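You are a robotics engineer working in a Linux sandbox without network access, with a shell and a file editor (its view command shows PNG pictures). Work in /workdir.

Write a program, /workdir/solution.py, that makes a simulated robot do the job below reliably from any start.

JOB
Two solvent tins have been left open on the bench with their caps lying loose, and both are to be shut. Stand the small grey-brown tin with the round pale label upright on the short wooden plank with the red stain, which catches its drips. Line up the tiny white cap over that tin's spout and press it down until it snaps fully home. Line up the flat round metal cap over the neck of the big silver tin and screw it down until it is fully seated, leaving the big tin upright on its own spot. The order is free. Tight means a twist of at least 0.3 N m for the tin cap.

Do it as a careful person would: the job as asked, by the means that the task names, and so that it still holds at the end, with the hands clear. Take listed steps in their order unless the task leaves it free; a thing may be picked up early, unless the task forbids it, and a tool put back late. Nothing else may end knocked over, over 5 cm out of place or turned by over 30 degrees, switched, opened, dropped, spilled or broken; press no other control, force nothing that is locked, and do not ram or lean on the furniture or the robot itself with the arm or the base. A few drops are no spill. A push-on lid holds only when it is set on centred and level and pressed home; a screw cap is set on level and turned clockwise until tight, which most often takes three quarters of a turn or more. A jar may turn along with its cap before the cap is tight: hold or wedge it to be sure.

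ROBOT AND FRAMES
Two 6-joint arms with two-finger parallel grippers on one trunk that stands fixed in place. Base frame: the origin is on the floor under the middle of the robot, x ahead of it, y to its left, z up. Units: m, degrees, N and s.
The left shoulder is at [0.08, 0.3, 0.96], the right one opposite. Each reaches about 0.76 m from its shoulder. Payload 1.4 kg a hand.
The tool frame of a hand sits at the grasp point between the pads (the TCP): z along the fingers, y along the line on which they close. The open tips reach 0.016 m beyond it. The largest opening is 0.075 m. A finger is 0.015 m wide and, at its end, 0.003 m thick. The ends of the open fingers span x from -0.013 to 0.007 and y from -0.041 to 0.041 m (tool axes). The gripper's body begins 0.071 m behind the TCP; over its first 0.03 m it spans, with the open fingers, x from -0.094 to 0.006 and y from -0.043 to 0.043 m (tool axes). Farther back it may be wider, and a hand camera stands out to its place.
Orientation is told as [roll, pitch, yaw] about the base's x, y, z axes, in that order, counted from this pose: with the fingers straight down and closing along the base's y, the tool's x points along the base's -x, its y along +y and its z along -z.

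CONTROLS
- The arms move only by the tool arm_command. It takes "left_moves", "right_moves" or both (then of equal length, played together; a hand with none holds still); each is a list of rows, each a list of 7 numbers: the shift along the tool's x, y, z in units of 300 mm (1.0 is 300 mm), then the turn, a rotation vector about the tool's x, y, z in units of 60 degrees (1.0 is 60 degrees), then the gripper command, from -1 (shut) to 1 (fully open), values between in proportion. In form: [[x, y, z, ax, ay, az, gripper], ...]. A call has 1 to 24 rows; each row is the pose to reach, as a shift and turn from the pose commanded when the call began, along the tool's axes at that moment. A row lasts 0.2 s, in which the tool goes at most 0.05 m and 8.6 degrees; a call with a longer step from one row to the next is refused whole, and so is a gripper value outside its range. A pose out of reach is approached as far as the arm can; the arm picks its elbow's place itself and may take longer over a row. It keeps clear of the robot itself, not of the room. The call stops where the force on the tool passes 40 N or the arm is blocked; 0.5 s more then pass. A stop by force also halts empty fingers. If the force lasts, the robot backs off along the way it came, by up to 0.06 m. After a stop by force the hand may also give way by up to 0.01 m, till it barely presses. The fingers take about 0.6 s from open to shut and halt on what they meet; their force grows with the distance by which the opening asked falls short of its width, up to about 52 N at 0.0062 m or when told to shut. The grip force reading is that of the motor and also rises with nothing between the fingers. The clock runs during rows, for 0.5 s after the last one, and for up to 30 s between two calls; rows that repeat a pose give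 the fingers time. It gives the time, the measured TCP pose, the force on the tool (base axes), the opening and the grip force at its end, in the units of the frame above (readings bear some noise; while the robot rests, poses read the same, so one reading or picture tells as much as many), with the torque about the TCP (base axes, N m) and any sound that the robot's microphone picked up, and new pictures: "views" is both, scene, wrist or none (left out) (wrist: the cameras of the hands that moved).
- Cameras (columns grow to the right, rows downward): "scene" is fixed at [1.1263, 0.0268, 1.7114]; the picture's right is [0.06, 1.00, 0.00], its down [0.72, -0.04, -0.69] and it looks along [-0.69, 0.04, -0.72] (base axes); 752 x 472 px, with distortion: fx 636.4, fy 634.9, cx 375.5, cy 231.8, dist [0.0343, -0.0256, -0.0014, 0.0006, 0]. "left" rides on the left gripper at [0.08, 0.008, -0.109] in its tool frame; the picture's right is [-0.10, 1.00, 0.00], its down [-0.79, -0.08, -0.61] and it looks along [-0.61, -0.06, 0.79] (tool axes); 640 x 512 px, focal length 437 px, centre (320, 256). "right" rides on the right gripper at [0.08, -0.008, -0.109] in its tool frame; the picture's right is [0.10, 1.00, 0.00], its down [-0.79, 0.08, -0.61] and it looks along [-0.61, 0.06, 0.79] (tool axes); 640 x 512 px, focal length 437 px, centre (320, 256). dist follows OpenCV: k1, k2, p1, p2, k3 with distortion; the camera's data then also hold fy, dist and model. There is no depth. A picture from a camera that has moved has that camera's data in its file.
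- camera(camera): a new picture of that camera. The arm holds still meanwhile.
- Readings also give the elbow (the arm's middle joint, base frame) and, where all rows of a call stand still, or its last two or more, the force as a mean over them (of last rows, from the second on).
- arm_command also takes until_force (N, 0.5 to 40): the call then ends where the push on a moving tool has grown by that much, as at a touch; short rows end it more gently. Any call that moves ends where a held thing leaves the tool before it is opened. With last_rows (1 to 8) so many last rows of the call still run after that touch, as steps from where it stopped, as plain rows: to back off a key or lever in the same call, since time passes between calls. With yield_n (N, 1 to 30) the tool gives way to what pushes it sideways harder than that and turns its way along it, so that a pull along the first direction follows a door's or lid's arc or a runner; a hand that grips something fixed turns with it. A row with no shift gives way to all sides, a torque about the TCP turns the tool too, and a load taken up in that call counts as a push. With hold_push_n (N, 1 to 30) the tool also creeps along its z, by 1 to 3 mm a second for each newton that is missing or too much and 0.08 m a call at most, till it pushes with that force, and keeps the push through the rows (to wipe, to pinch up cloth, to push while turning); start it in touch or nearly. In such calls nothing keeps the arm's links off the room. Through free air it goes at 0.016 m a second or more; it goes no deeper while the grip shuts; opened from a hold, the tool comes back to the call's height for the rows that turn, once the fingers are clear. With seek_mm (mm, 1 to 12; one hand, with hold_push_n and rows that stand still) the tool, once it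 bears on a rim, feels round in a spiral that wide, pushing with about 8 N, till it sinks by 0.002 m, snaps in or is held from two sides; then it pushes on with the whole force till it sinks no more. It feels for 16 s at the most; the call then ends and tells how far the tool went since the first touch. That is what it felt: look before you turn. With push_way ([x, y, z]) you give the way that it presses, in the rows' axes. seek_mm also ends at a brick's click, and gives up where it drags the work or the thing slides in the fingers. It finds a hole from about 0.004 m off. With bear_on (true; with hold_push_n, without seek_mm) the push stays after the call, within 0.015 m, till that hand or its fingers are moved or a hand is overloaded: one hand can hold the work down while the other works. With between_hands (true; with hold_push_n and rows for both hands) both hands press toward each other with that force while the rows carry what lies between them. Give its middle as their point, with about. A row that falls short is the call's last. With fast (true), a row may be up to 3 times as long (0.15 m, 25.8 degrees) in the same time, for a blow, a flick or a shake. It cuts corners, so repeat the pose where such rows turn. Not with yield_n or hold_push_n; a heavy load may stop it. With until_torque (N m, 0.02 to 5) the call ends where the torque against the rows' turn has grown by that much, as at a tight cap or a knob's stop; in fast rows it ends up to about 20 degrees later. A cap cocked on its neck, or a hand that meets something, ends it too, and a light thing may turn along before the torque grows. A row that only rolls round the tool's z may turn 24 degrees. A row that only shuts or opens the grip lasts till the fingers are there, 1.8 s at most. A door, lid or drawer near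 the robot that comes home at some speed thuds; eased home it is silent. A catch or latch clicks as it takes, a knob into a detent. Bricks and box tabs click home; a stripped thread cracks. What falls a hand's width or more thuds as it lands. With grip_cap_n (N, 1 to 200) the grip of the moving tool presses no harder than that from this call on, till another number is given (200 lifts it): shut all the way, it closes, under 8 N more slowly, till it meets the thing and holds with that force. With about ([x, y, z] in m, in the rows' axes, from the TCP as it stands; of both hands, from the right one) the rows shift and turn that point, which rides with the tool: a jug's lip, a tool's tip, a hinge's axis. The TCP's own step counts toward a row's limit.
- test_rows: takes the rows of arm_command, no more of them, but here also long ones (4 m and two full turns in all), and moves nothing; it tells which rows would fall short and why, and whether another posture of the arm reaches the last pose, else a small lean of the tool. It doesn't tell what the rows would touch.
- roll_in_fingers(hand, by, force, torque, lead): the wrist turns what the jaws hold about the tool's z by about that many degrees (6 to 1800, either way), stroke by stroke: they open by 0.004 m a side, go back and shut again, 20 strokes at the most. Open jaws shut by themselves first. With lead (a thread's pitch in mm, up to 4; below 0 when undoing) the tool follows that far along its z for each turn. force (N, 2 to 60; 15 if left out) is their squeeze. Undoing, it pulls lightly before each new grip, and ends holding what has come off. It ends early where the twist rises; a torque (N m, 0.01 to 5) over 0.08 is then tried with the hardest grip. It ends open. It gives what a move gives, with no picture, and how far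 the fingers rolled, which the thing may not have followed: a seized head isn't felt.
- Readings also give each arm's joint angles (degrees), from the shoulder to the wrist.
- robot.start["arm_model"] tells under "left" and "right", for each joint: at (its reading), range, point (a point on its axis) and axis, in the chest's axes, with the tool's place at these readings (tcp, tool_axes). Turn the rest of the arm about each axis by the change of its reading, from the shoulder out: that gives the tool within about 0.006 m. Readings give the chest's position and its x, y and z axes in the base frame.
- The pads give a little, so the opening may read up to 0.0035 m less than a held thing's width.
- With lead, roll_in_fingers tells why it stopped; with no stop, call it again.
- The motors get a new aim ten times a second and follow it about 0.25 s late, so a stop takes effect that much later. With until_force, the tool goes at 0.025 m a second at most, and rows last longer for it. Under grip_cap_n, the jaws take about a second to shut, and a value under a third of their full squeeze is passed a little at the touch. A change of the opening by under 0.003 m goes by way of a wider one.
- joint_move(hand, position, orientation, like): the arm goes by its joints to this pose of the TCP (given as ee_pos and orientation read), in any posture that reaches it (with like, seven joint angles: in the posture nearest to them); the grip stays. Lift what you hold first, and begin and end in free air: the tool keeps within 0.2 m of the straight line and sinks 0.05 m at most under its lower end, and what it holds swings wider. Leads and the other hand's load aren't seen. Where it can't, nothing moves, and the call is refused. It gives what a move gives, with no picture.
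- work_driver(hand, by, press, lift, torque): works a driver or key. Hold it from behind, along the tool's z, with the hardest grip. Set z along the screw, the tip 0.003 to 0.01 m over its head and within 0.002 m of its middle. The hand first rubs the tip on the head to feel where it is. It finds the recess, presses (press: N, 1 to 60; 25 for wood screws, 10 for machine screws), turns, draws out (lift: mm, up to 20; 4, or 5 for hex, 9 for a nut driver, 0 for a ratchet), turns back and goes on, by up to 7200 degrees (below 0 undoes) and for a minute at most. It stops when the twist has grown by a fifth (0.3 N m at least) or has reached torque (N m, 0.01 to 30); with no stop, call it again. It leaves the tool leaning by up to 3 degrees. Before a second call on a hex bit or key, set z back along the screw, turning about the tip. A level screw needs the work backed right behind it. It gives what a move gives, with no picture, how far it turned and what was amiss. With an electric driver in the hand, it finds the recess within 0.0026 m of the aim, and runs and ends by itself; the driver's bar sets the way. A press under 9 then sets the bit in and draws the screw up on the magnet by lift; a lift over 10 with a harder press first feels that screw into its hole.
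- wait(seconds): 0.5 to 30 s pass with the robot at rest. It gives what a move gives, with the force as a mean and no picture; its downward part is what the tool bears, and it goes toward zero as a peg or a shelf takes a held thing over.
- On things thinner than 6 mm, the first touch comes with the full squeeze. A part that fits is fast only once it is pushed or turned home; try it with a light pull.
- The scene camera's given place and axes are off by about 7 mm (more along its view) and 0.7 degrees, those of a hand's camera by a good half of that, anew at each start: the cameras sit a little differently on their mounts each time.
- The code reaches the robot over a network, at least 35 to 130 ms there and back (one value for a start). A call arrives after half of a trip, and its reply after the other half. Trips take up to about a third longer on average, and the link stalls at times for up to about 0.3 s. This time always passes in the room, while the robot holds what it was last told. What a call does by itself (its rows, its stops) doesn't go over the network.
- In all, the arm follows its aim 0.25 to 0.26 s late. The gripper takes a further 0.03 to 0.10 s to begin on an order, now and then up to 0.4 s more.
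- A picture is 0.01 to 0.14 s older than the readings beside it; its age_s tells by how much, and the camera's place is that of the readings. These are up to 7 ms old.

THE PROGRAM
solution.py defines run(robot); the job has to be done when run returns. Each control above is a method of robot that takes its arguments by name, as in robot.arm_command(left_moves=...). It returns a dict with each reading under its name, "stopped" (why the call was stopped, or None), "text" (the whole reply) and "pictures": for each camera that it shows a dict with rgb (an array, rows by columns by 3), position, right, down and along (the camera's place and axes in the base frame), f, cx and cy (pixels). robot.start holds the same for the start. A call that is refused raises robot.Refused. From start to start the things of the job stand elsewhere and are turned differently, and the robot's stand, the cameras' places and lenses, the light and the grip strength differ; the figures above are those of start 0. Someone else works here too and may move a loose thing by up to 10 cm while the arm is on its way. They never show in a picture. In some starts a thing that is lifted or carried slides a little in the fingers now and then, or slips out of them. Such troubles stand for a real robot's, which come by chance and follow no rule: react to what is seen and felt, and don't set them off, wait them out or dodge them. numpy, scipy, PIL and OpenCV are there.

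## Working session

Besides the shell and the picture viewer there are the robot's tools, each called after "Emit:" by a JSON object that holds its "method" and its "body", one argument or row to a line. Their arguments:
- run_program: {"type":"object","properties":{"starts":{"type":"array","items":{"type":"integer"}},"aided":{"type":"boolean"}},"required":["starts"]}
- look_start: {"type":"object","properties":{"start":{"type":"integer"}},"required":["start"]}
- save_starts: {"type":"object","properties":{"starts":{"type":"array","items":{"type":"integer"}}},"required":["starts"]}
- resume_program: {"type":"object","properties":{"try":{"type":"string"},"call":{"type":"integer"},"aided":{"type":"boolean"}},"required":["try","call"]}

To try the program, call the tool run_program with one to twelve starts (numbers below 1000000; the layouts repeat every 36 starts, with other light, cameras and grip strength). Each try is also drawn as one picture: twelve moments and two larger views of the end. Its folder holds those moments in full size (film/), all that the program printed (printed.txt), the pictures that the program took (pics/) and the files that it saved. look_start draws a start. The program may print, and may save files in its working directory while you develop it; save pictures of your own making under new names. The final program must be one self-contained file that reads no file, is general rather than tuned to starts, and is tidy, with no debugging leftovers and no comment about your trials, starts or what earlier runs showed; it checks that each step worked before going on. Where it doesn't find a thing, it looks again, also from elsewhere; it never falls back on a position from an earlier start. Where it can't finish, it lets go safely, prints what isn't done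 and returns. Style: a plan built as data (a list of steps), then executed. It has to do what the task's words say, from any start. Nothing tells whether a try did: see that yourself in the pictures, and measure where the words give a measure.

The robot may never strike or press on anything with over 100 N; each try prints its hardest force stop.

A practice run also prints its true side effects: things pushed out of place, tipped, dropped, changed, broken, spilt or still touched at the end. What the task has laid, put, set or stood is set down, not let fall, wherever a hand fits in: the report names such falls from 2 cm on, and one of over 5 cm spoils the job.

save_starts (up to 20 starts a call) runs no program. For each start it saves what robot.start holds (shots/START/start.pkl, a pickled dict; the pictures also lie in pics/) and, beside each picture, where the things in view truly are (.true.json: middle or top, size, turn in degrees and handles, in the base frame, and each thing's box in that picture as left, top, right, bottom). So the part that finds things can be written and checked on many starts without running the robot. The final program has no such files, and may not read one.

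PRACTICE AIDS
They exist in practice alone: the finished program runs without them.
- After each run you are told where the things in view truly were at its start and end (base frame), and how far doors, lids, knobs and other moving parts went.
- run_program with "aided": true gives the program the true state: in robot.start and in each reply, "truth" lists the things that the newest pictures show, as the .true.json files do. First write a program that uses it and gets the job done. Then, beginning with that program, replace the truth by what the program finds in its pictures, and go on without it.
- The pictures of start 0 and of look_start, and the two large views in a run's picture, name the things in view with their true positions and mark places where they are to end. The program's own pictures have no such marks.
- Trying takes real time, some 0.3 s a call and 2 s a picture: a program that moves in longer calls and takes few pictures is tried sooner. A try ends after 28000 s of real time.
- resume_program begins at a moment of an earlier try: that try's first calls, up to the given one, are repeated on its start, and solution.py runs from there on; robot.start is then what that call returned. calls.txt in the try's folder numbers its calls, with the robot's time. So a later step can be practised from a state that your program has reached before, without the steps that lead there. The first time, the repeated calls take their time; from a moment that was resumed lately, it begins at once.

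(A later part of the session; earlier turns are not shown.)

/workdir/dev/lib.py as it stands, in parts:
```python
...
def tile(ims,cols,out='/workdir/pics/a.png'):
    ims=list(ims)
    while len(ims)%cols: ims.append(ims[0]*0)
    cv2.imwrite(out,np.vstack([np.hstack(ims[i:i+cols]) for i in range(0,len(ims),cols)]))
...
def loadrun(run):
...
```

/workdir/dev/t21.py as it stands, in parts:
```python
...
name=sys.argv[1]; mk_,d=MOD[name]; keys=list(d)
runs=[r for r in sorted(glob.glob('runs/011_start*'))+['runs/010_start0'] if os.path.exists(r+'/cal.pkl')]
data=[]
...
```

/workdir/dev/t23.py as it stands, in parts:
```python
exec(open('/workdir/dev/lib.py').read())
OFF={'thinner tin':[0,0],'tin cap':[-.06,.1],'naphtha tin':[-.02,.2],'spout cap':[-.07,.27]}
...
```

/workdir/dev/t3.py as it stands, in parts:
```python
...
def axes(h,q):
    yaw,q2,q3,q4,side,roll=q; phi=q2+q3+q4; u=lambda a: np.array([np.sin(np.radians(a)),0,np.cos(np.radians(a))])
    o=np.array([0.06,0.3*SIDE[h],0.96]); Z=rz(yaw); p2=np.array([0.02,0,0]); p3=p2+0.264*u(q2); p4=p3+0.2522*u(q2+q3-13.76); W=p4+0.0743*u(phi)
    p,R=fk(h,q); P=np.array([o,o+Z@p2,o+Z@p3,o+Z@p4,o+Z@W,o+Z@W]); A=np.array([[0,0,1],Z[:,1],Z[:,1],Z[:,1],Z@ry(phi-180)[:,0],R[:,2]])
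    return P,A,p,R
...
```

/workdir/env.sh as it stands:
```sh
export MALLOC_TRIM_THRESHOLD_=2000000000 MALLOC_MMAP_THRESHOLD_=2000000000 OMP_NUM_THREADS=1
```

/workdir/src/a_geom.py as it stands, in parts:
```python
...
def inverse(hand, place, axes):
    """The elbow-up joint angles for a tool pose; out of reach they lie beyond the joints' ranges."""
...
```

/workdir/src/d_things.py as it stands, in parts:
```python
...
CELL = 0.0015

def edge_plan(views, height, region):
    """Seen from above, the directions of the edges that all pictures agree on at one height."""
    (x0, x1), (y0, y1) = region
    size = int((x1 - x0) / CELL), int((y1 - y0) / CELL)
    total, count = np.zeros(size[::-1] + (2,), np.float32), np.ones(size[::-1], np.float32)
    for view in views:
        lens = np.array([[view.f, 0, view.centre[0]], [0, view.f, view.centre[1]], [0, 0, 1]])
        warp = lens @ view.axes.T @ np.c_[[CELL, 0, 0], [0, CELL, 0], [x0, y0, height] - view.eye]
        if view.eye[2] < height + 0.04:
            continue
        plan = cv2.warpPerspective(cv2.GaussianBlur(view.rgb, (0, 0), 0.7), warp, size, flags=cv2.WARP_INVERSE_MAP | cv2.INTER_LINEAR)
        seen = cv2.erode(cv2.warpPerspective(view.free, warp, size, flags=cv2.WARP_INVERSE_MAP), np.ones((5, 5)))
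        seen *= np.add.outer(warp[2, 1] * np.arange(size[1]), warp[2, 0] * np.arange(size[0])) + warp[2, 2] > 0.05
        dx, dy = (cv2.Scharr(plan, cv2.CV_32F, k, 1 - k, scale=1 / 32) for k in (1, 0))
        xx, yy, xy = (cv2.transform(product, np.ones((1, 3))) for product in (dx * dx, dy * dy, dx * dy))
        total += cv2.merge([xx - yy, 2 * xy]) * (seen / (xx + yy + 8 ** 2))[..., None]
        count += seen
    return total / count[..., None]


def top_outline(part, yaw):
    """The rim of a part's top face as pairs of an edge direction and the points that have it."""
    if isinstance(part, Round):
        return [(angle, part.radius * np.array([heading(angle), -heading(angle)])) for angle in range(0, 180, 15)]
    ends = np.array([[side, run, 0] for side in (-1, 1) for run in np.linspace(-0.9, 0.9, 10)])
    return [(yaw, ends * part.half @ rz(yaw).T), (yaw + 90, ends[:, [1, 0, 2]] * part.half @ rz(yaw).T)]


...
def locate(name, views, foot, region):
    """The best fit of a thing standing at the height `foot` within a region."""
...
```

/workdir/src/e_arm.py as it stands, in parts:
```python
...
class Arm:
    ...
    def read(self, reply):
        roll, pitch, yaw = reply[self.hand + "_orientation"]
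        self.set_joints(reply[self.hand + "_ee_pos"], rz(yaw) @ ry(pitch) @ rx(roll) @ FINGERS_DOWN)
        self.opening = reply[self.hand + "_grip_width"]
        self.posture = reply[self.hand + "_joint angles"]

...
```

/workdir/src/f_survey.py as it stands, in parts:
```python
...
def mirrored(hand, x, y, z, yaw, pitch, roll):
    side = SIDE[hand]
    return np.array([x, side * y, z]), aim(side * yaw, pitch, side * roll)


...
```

Emit:
{"method": "resume_program", "body": {
  "try": "019_start26",
  "call": 121,
  "aided": true
}}

```text
start 26: the program ran to its end; ended at 172 s after 23 calls; force stops 0; side effects: thinner tin was pushed out of place; picture: runs/021_start26/film.png
truly, at the start (base frame, m): naphtha tin middle [0.52, 0.03, 0.962], turned -90.0 degrees; finish test plank middle [0.498, 0.31, 0.91], turned -110.0 degrees; thinner tin middle [0.54, -0.17, 0.993], turned -90.0 degrees; spout cap middle [0.47, 0.1, 0.908], turned -90.0 degrees; tin cap middle [0.48, -0.07, 0.906], turned -90.0 degrees; nine volt battery middle [0.71, 0.185, 0.924], turned -90.0 degrees; grimy bridge cover middle [0.725, 0.35, 0.908], turned -78.0 degrees; spare pickup middle [0.73, 0.25, 0.908], turned -82.0 degrees; solder spool middle [0.72, -0.18, 0.917], turned -150.0 degrees
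truly, at the end (base frame, m): naphtha tin middle [0.52, 0.03, 0.962], turned -90.0 degrees; finish test plank middle [0.498, 0.31, 0.91], turned -110.0 degrees; thinner tin middle [0.518, -0.111, 0.993], turned -86.0 degrees; tin cap middle [0.52, -0.136, 1.083], turned 2.0 degrees; solder spool middle [0.72, -0.18, 0.917], turned -150.0 degrees; wiring block middle [0.73, -0.085, 0.916], turned -90.0 degrees; spout cap middle [0.47, 0.1, 0.908], turned -90.0 degrees; black probe lead middle [0.755, -0.002, 0.903]; brass wool pot middle [0.82, -0.19, 0.913], turned -90.0 degrees; red probe lead middle [0.753, 0.095, 0.903]; iron cord middle [0.755, -0.379, 0.906]; nine volt battery middle [0.71, 0.185, 0.924], turned -90.0 degrees; black test probe middle [0.896, -0.028, 0.905], turned -90.0 degrees; soldering iron middle [0.919, -0.268, 0.943], turned -90.0 degrees; nine volt battery middle [0.77, 0.185, 0.924], turned -80.0 degrees
dp [-0.17  1.58 -5.02] dR [ 0.4  1.1 -0. ] F [-5.4, -3.2, -3.7] T 0.02 w 0.0297 52.6
    cap [[0.532, -0.189, 1.084], -26.0, 0, [1.078, 1.09]] tin [[0.542, -0.166, 0.993], -114.0, 0, [0.9, 1.086]]
127 [156] lift -1 dp [-0.71  1.48 -5.49] dR [ 0.3  1.1 -0. ] F [2.1, 1.2, -0.8] T -0.01 w 0.0297 52.9
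    cap [[0.531, -0.189, 1.083], -26.0, 0, [1.077, 1.09]] tin [[0.542, -0.166, 0.993], -114.0, 0, [0.9, 1.086]]
129 [157] lift -2 dp [-0.6   2.09 -4.64] dR [0.3 0.8 0.1] F [-4.7, -3.9, -3.6] T -0.03 w 0.0297 52.8
    cap [[0.532, -0.188, 1.084], -26.0, 0, [1.078, 1.09]] tin [[0.541, -0.166, 0.993], -113.0, 0, [0.9, 1.087]]
131 [158] lift -3 dp [-1.27  1.33 -4.43] dR [0.2 0.9 0.2] F [-2.9, -0.8, -3.0] T -0.01 w 0.0297 52.8
    cap [[0.53, -0.189, 1.084], -26.0, 1, [1.078, 1.09]] tin [[0.54, -0.166, 0.993], -113.0, 1, [0.9, 1.087]]
133 [160] lift -4 dp [-1.57  0.92 -3.68] dR [-0.   0.9  0.5] F [3.7, 1.4, 0.2] T -0.04 w 0.0297 52.6
    cap [[0.53, -0.189, 1.084], -25.0, 1, [1.078, 1.091]] tin [[0.539, -0.167, 0.994], -113.0, 1, [0.9, 1.087]]
135 [161] lift -5 dp [-1.72  0.3  -3.15] dR [-0.2  1.2  0.2] F [6.6, 2.8, 1.2] T 0.12 w 0.0297 53.4
    cap [[0.53, -0.19, 1.085], -26.0, 1, [1.078, 1.091]] tin [[0.539, -0.168, 0.994], -113.0, 1, [0.9, 1.088]]
138 [168] moved dp [ 1.61 -4.24 -2.66] dR [-0.9 -0.  -0.3] F [10.6, 4.8, 3.6] T -0.08 w 0.0297 53.0
    cap [[0.515, -0.133, 1.085], 2.0, 2, [1.079, 1.092]] tin [[0.516, -0.11, 0.995], -85.0, 2, [0.9, 1.089]]
140 [170] down dp [-0.8  -4.35  4.83] dR [-0.7 -0.7 -0.3] F [6.4, 1.9, 0.8] T 0.02 w 0.0297 53.1
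    cap [[0.513, -0.134, 1.085], 2.0, 3, [1.079, 1.092]] tin [[0.515, -0.11, 0.995], -85.0, 3, [0.9, 1.09]]
142 [171] down dp [-1.24 -4.33  2.79] dR [-0.7 -0.3 -0.5] F [1.8, -1.1, 2.6] T 0.04 w 0.0297 53.1
    cap [[0.52, -0.136, 1.083], 2.0, 0, [1.077, 1.089]] tin [[0.518, -0.111, 0.993], -86.0, 0, [0.9, 1.086]]
{'stopped': None, 'text': 'taken', 't': 172.2, 'right_ee_pos': [0.5062, -0.1322, 1.089], 'right_orientation': [-2.7, -42.9, 4.6], 'right_contact_force': [-2.1, -1.9, -1.3], 'right_wrist_torque': [-0.08, -0.03, -0.03], 'right_grip_width': 0.0548, 'right_grip_force': 0.0, 'right_joint angles': [24.8, 22.2, 0.0, 60.0, 57.4, 106.1, 15.2], 'right_elbow': [0.17, -0.2501, 1.2064], 'chest position': [-0.0001, -0.0002, 0.9601], 'chest axes': [[1.0, 0.0, 0.0], [0.0, 1.0, 0.0], [0.0, 0.0, 1.0]], 'taken': '', 'right_mean force': [-3.09, -2.3, -1.89], "right joints allow a turn about the tool's z of": [100.0, -140.0]}
.
.
.
```

```bash
cd /workdir; grep -v "^\.\?$" runs/021_start26/printed.txt | cut -c1-200 | head -12
```

```text
123 [152] unpressed dp [0.17 0.75 0.99] dR [-0.1 -0.6  0. ] F [-8.0, -4.3, -0.9] T 0.08 w 0.0299 32.5
124 [153] hard dp [0.14 0.67 1.44] dR [-0.2 -0.6 -0. ] F [-4.0, -2.7, 1.0] T 0.02 w 0.0297 52.6
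125 [154] lift 0 dp [-0.17  1.58 -5.02] dR [ 0.4  1.1 -0. ] F [-5.4, -3.2, -3.7] T 0.02 w 0.0297 52.6
    cap [[0.532, -0.189, 1.084], -26.0, 0, [1.078, 1.09]] tin [[0.542, -0.166, 0.993], -114.0, 0, [0.9, 1.086]]
127 [156] lift -1 dp [-0.71  1.48 -5.49] dR [ 0.3  1.1 -0. ] F [2.1, 1.2, -0.8] T -0.01 w 0.0297 52.9
    cap [[0.531, -0.189, 1.083], -26.0, 0, [1.077, 1.09]] tin [[0.542, -0.166, 0.993], -114.0, 0, [0.9, 1.086]]
129 [157] lift -2 dp [-0.6   2.09 -4.64] dR [0.3 0.8 0.1] F [-4.7, -3.9, -3.6] T -0.03 w 0.0297 52.8
    cap [[0.532, -0.188, 1.084], -26.0, 0, [1.078, 1.09]] tin [[0.541, -0.166, 0.993], -113.0, 0, [0.9, 1.087]]
131 [158] lift -3 dp [-1.27  1.33 -4.43] dR [0.2 0.9 0.2] F [-2.9, -0.8, -3.0] T -0.01 w 0.0297 52.8
    cap [[0.53, -0.189, 1.084], -26.0, 1, [1.078, 1.09]] tin [[0.54, -0.166, 0.993], -113.0, 1, [0.9, 1.087]]
133 [160] lift -4 dp [-1.57  0.92 -3.68] dR [-0.   0.9  0.5] F [3.7, 1.4, 0.2] T -0.04 w 0.0297 52.6
    cap [[0.53, -0.189, 1.084], -25.0, 1, [1.078, 1.091]] tin [[0.539, -0.167, 0.994], -113.0, 1, [0.9, 1.087]]
```

```bash
cd /workdir; . env.sh
cat > dev/t24.py <<'E'
exec(open('/workdir/dev/lib.py').read())
for run in sorted(glob.glob('runs/011_start*'))+['runs/010_start0']:
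    V,c,T=loadrun(run); tc=np.array(T['thinner tin']['centre'][:2])
    tin=locate('big tin',V,c.bench,((tc[0]-.09,tc[0]+.09),(tc[1]-.09,tc[1]+.09)))
    s=edge_plan(V,c.bench,((.25,.75),(-.45,.45)))[...,0].mean(0); s=np.convolve(s,[.25,.5,.25],'same'); out=[]
    for k in range(3):
        i=s.argmax(); out.append((round(float(.25+i*CELL-tin.place[0]),3),round(float(s[i]),2))); s[max(i-5,0):i+6]=0
    print(run[-8:],tin.place.round(3),out,flush=True)
for p in [(0.33,0.10,1.12,-10,10,0),(0.33,0.12,1.12,-10,15,0),(0.30,0.13,1.11,-15,10,0)]: print(inverse('left',*mirrored('left',*p)).round())
E
python3 dev/t24.py
```

```text
start118 [ 0.63 -0.22  0.9 ] [(-0.15, 0.38), (-0.024, 0.3), (-0.102, 0.28)]
_start12 [ 0.56 -0.27  0.9 ] [(-0.025, 0.4), (-0.067, 0.4), (-0.149, 0.3)]
start159 [ 0.63 -0.12  0.9 ] [(-0.151, 0.41), (-0.106, 0.33), (-0.066, 0.33)]
start200 [ 0.59 -0.12  0.9 ] [(-0.149, 0.46), (-0.025, 0.33), (-0.064, 0.29)]
start241 [ 0.65 -0.17  0.9 ] [(-0.07, 0.4), (-0.154, 0.33), (-0.11, 0.28)]
_start26 [ 0.54 -0.17  0.9 ] [(-0.024, 0.37), (0.145, 0.32), (-0.105, 0.32)]
start282 [ 0.57 -0.22  0.9 ] [(-0.148, 0.37), (-0.063, 0.32), (-0.024, 0.3)]
_start31 [ 0.69 -0.22  0.9 ] [(-0.152, 0.37), (-0.024, 0.33), (-0.065, 0.31)]
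_start41 [ 0.58 -0.12  0.9 ] [(-0.148, 0.47), (-0.024, 0.32), (-0.064, 0.28)]
_start77 [ 0.58 -0.12  0.9 ] [(-0.148, 0.47), (-0.024, 0.34), (-0.064, 0.29)]
1_start9 [ 0.68 -0.12  0.9 ] [(-0.153, 0.35), (-0.024, 0.35), (-0.068, 0.31)]
0_start0 [ 0.64 -0.13  0.9 ] [(-0.15, 0.42), (-0.102, 0.27), (-0.023, 0.27)]
[-35.  33.  24. 114.   4. -25.]
[-34.  19.  47. 100.   6. -23.]
[-34.  14.  56. 100.   3. -19.]
```

```bash
cd /workdir; . env.sh; cat > dev/t25.py <<'E'
exec(open('/workdir/dev/lib.py').read())
ims=[]
for run in ['runs/011_start26','runs/011_start9']:
    V,c,T=loadrun(run); x0,y0=.25,-.45; C=.003; size=(150,300)
    for v in [V[i] for i in (2,3,4,5,8,10,12,14)]:
        lens=np.array([[v.f,0,v.centre[0]],[0,v.f,v.centre[1]],[0,0,1]]); w=lens@v.axes.T@np.c_[[C,0,0],[0,C,0],[x0,y0,c.bench]-v.eye]
        ims.append(cv2.warpPerspective(v.rgb[:,:,::-1]*v.free[...,None],w,size,flags=cv2.WARP_INVERSE_MAP|cv2.INTER_LINEAR))
tile(ims,8)
E
python3 dev/t25.py
```

```text
(no output)
```

View /workdir/pics/a.png

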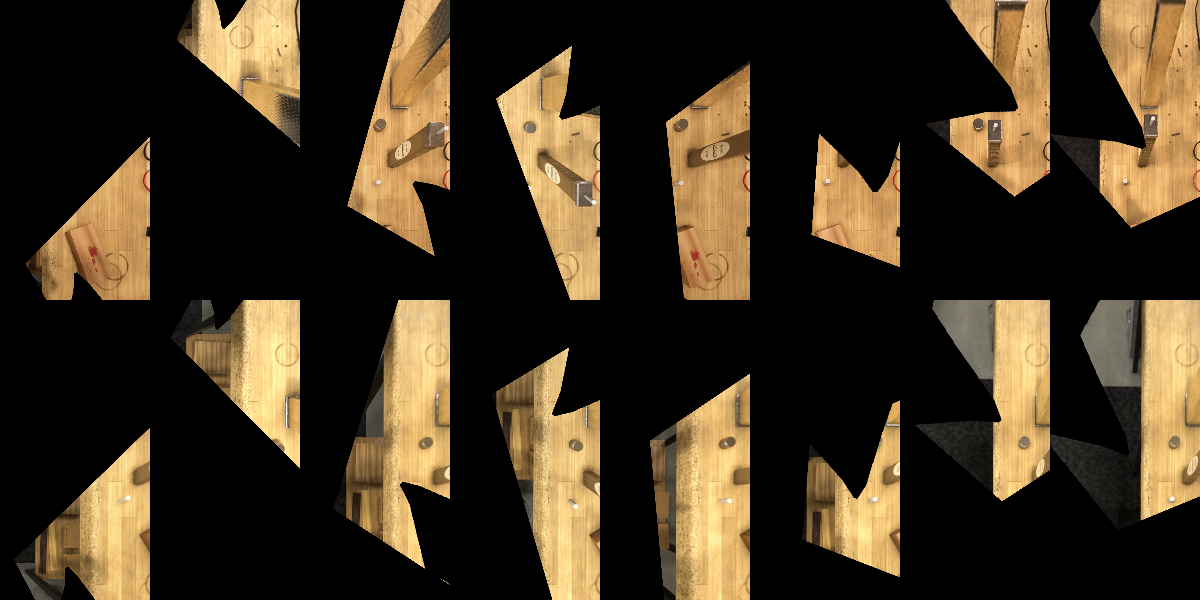

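```bash
cd /workdir; . env.sh; python3 - <<'E'
s=open('src/d_things.py').read()
a=s.index('def edge_plan'); b=s.index('def top_outline')
s=s[:a]+'''def from_above(view, height, region):
    """A picture redrawn on a level plane, with x along its rows, and the cells that it covers."""
    (x0, x1), (y0, y1) = region
    size = int((x1 - x0) / CELL), int((y1 - y0) / CELL)
    lens = np.array([[view.f, 0, view.centre[0]], [0, view.f, view.centre[1]], [0, 0, 1]])
    warp = lens @ view.axes.T @ np.c_[[CELL, 0, 0], [0, CELL, 0], [x0, y0, height] - view.eye]
    plan = cv2.warpPerspective(cv2.GaussianBlur(view.rgb, (0, 0), 0.7), warp, size,
                               flags=cv2.WARP_INVERSE_MAP | cv2.INTER_LINEAR)
    seen = cv2.erode(cv2.warpPerspective(view.free, warp, size, flags=cv2.WARP_INVERSE_MAP), np.ones((5, 5)))
    ahead = np.add.outer(warp[2, 1] * np.arange(size[1]), warp[2, 0] * np.arange(size[0])) + warp[2, 2] > 0.05
    return plan, seen * (ahead & (view.eye[2] > height + 0.04))


def edge_plan(views, height, region):
    """Seen from above, the directions of the edges that all pictures agree on at one height."""
    total, count = np.float32(0), np.float32(1)
    for view in views:
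        plan, seen = from_above(view, height, region)
        dx, dy = (cv2.Scharr(plan, cv2.CV_32F, k, 1 - k, scale=1 / 32) for k in (1, 0))
        xx, yy, xy = (cv2.transform(product, np.ones((1, 3))) for product in (dx * dx, dy * dy, dx * dy))
        total = total + cv2.merge([xx - yy, 2 * xy]) * (seen / (xx + yy + 8 ** 2))[..., None]
        count = count + seen
    return total / count[..., None]


def bench_edge(views, height):
    """The x of the bench's front edge: where the dark floor ends in the pictures taken farthest out."""
    region, steps = ((0.25, 0.70), (-0.5, 0.5)), 0
    for view in sorted(views, key=lambda view: -view.eye[0])[:len(views) // 3]:
        plan, seen = from_above(view, height, region)
        light = np.log(plan[..., 0] + 20.0)
        step = np.clip(light[:, 8:] - light[:, :-8], -0.5, 0.5) * seen[:, 8:] * seen[:, :-8]
        steps = steps + step.sum(0)
    first = np.argmax(steps)
    line = edge_plan(views, height, region)[..., 0].mean(0)
    return region[0][0] + CELL * (first + np.argmax(line[first:first + 18]))


'''+s[b:]
open('src/d_things.py','w').write(s)
E
cat > dev/t24.py <<'E'
exec(open('/workdir/dev/lib.py').read())
for run in sorted(glob.glob('runs/011_start*'))+['runs/010_start0']:
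    V,c,T=loadrun(run); tc=np.array(T['thinner tin']['centre'][:2])
    tin=locate('big tin',V,c.bench,((tc[0]-.09,tc[0]+.09),(tc[1]-.09,tc[1]+.09)))
    print(run[-8:],tin.place.round(3),round(bench_edge(V,c.bench)-tin.place[0],4),flush=True)
E
python3 dev/t24.py
```

```text
start118 [ 0.63 -0.22  0.9 ] -0.1505
_start12 [ 0.56 -0.27  0.9 ] 0.0189
start159 [ 0.63 -0.12  0.9 ] -0.1511
start200 [ 0.59 -0.12  0.9 ] -0.1492
start241 [ 0.65 -0.17  0.9 ] -0.1552
_start26 [ 0.54 -0.17  0.9 ] -0.1473
start282 [ 0.57 -0.22  0.9 ] -0.1466
_start31 [ 0.69 -0.22  0.9 ] -0.1515
_start41 [ 0.58 -0.12  0.9 ] -0.1481
_start77 [ 0.58 -0.12  0.9 ] -0.1481
1_start9 [ 0.68 -0.12  0.9 ] -0.1515
0_start0 [ 0.64 -0.13  0.9 ] -0.15
```

```bash
cd /workdir; . env.sh; python3 - <<'E'
s=open('src/d_things.py').read()
a=s.index('    region, steps = ((0.25'); b=s.index('    line = edge_plan(views')
s=s[:a]+'''    region, steps, count = ((0.25, 0.70), (-0.5, 0.5)), 0, 40
    for view in sorted(views, key=lambda view: -view.eye[0])[:len(views) // 3]:
        plan, seen = from_above(view, height, region)
        light, seen = np.log(plan[..., 0] + 20.0), seen[:, 8:] * seen[:, :-8]
        steps = steps + (np.clip(light[:, 8:] - light[:, :-8], -0.5, 0.5) * seen).sum(0)
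        count = count + seen.sum(0)
    first = np.argmax(steps / count)
'''+s[b:]
open('src/d_things.py','w').write(s)
E
python3 dev/t24.py
```

```text
start118 [ 0.63 -0.22  0.9 ] -0.1505
_start12 [ 0.56 -0.27  0.9 ] -0.1491
start159 [ 0.63 -0.12  0.9 ] -0.1511
start200 [ 0.59 -0.12  0.9 ] -0.1492
start241 [ 0.65 -0.17  0.9 ] -0.1552
_start26 [ 0.54 -0.17  0.9 ] -0.1473
start282 [ 0.57 -0.22  0.9 ] -0.1466
_start31 [ 0.69 -0.22  0.9 ] -0.1515
_start41 [ 0.58 -0.12  0.9 ] -0.1481
_start77 [ 0.58 -0.12  0.9 ] -0.1481
1_start9 [ 0.68 -0.12  0.9 ] -0.1515
0_start0 [ 0.64 -0.13  0.9 ] -0.15
```

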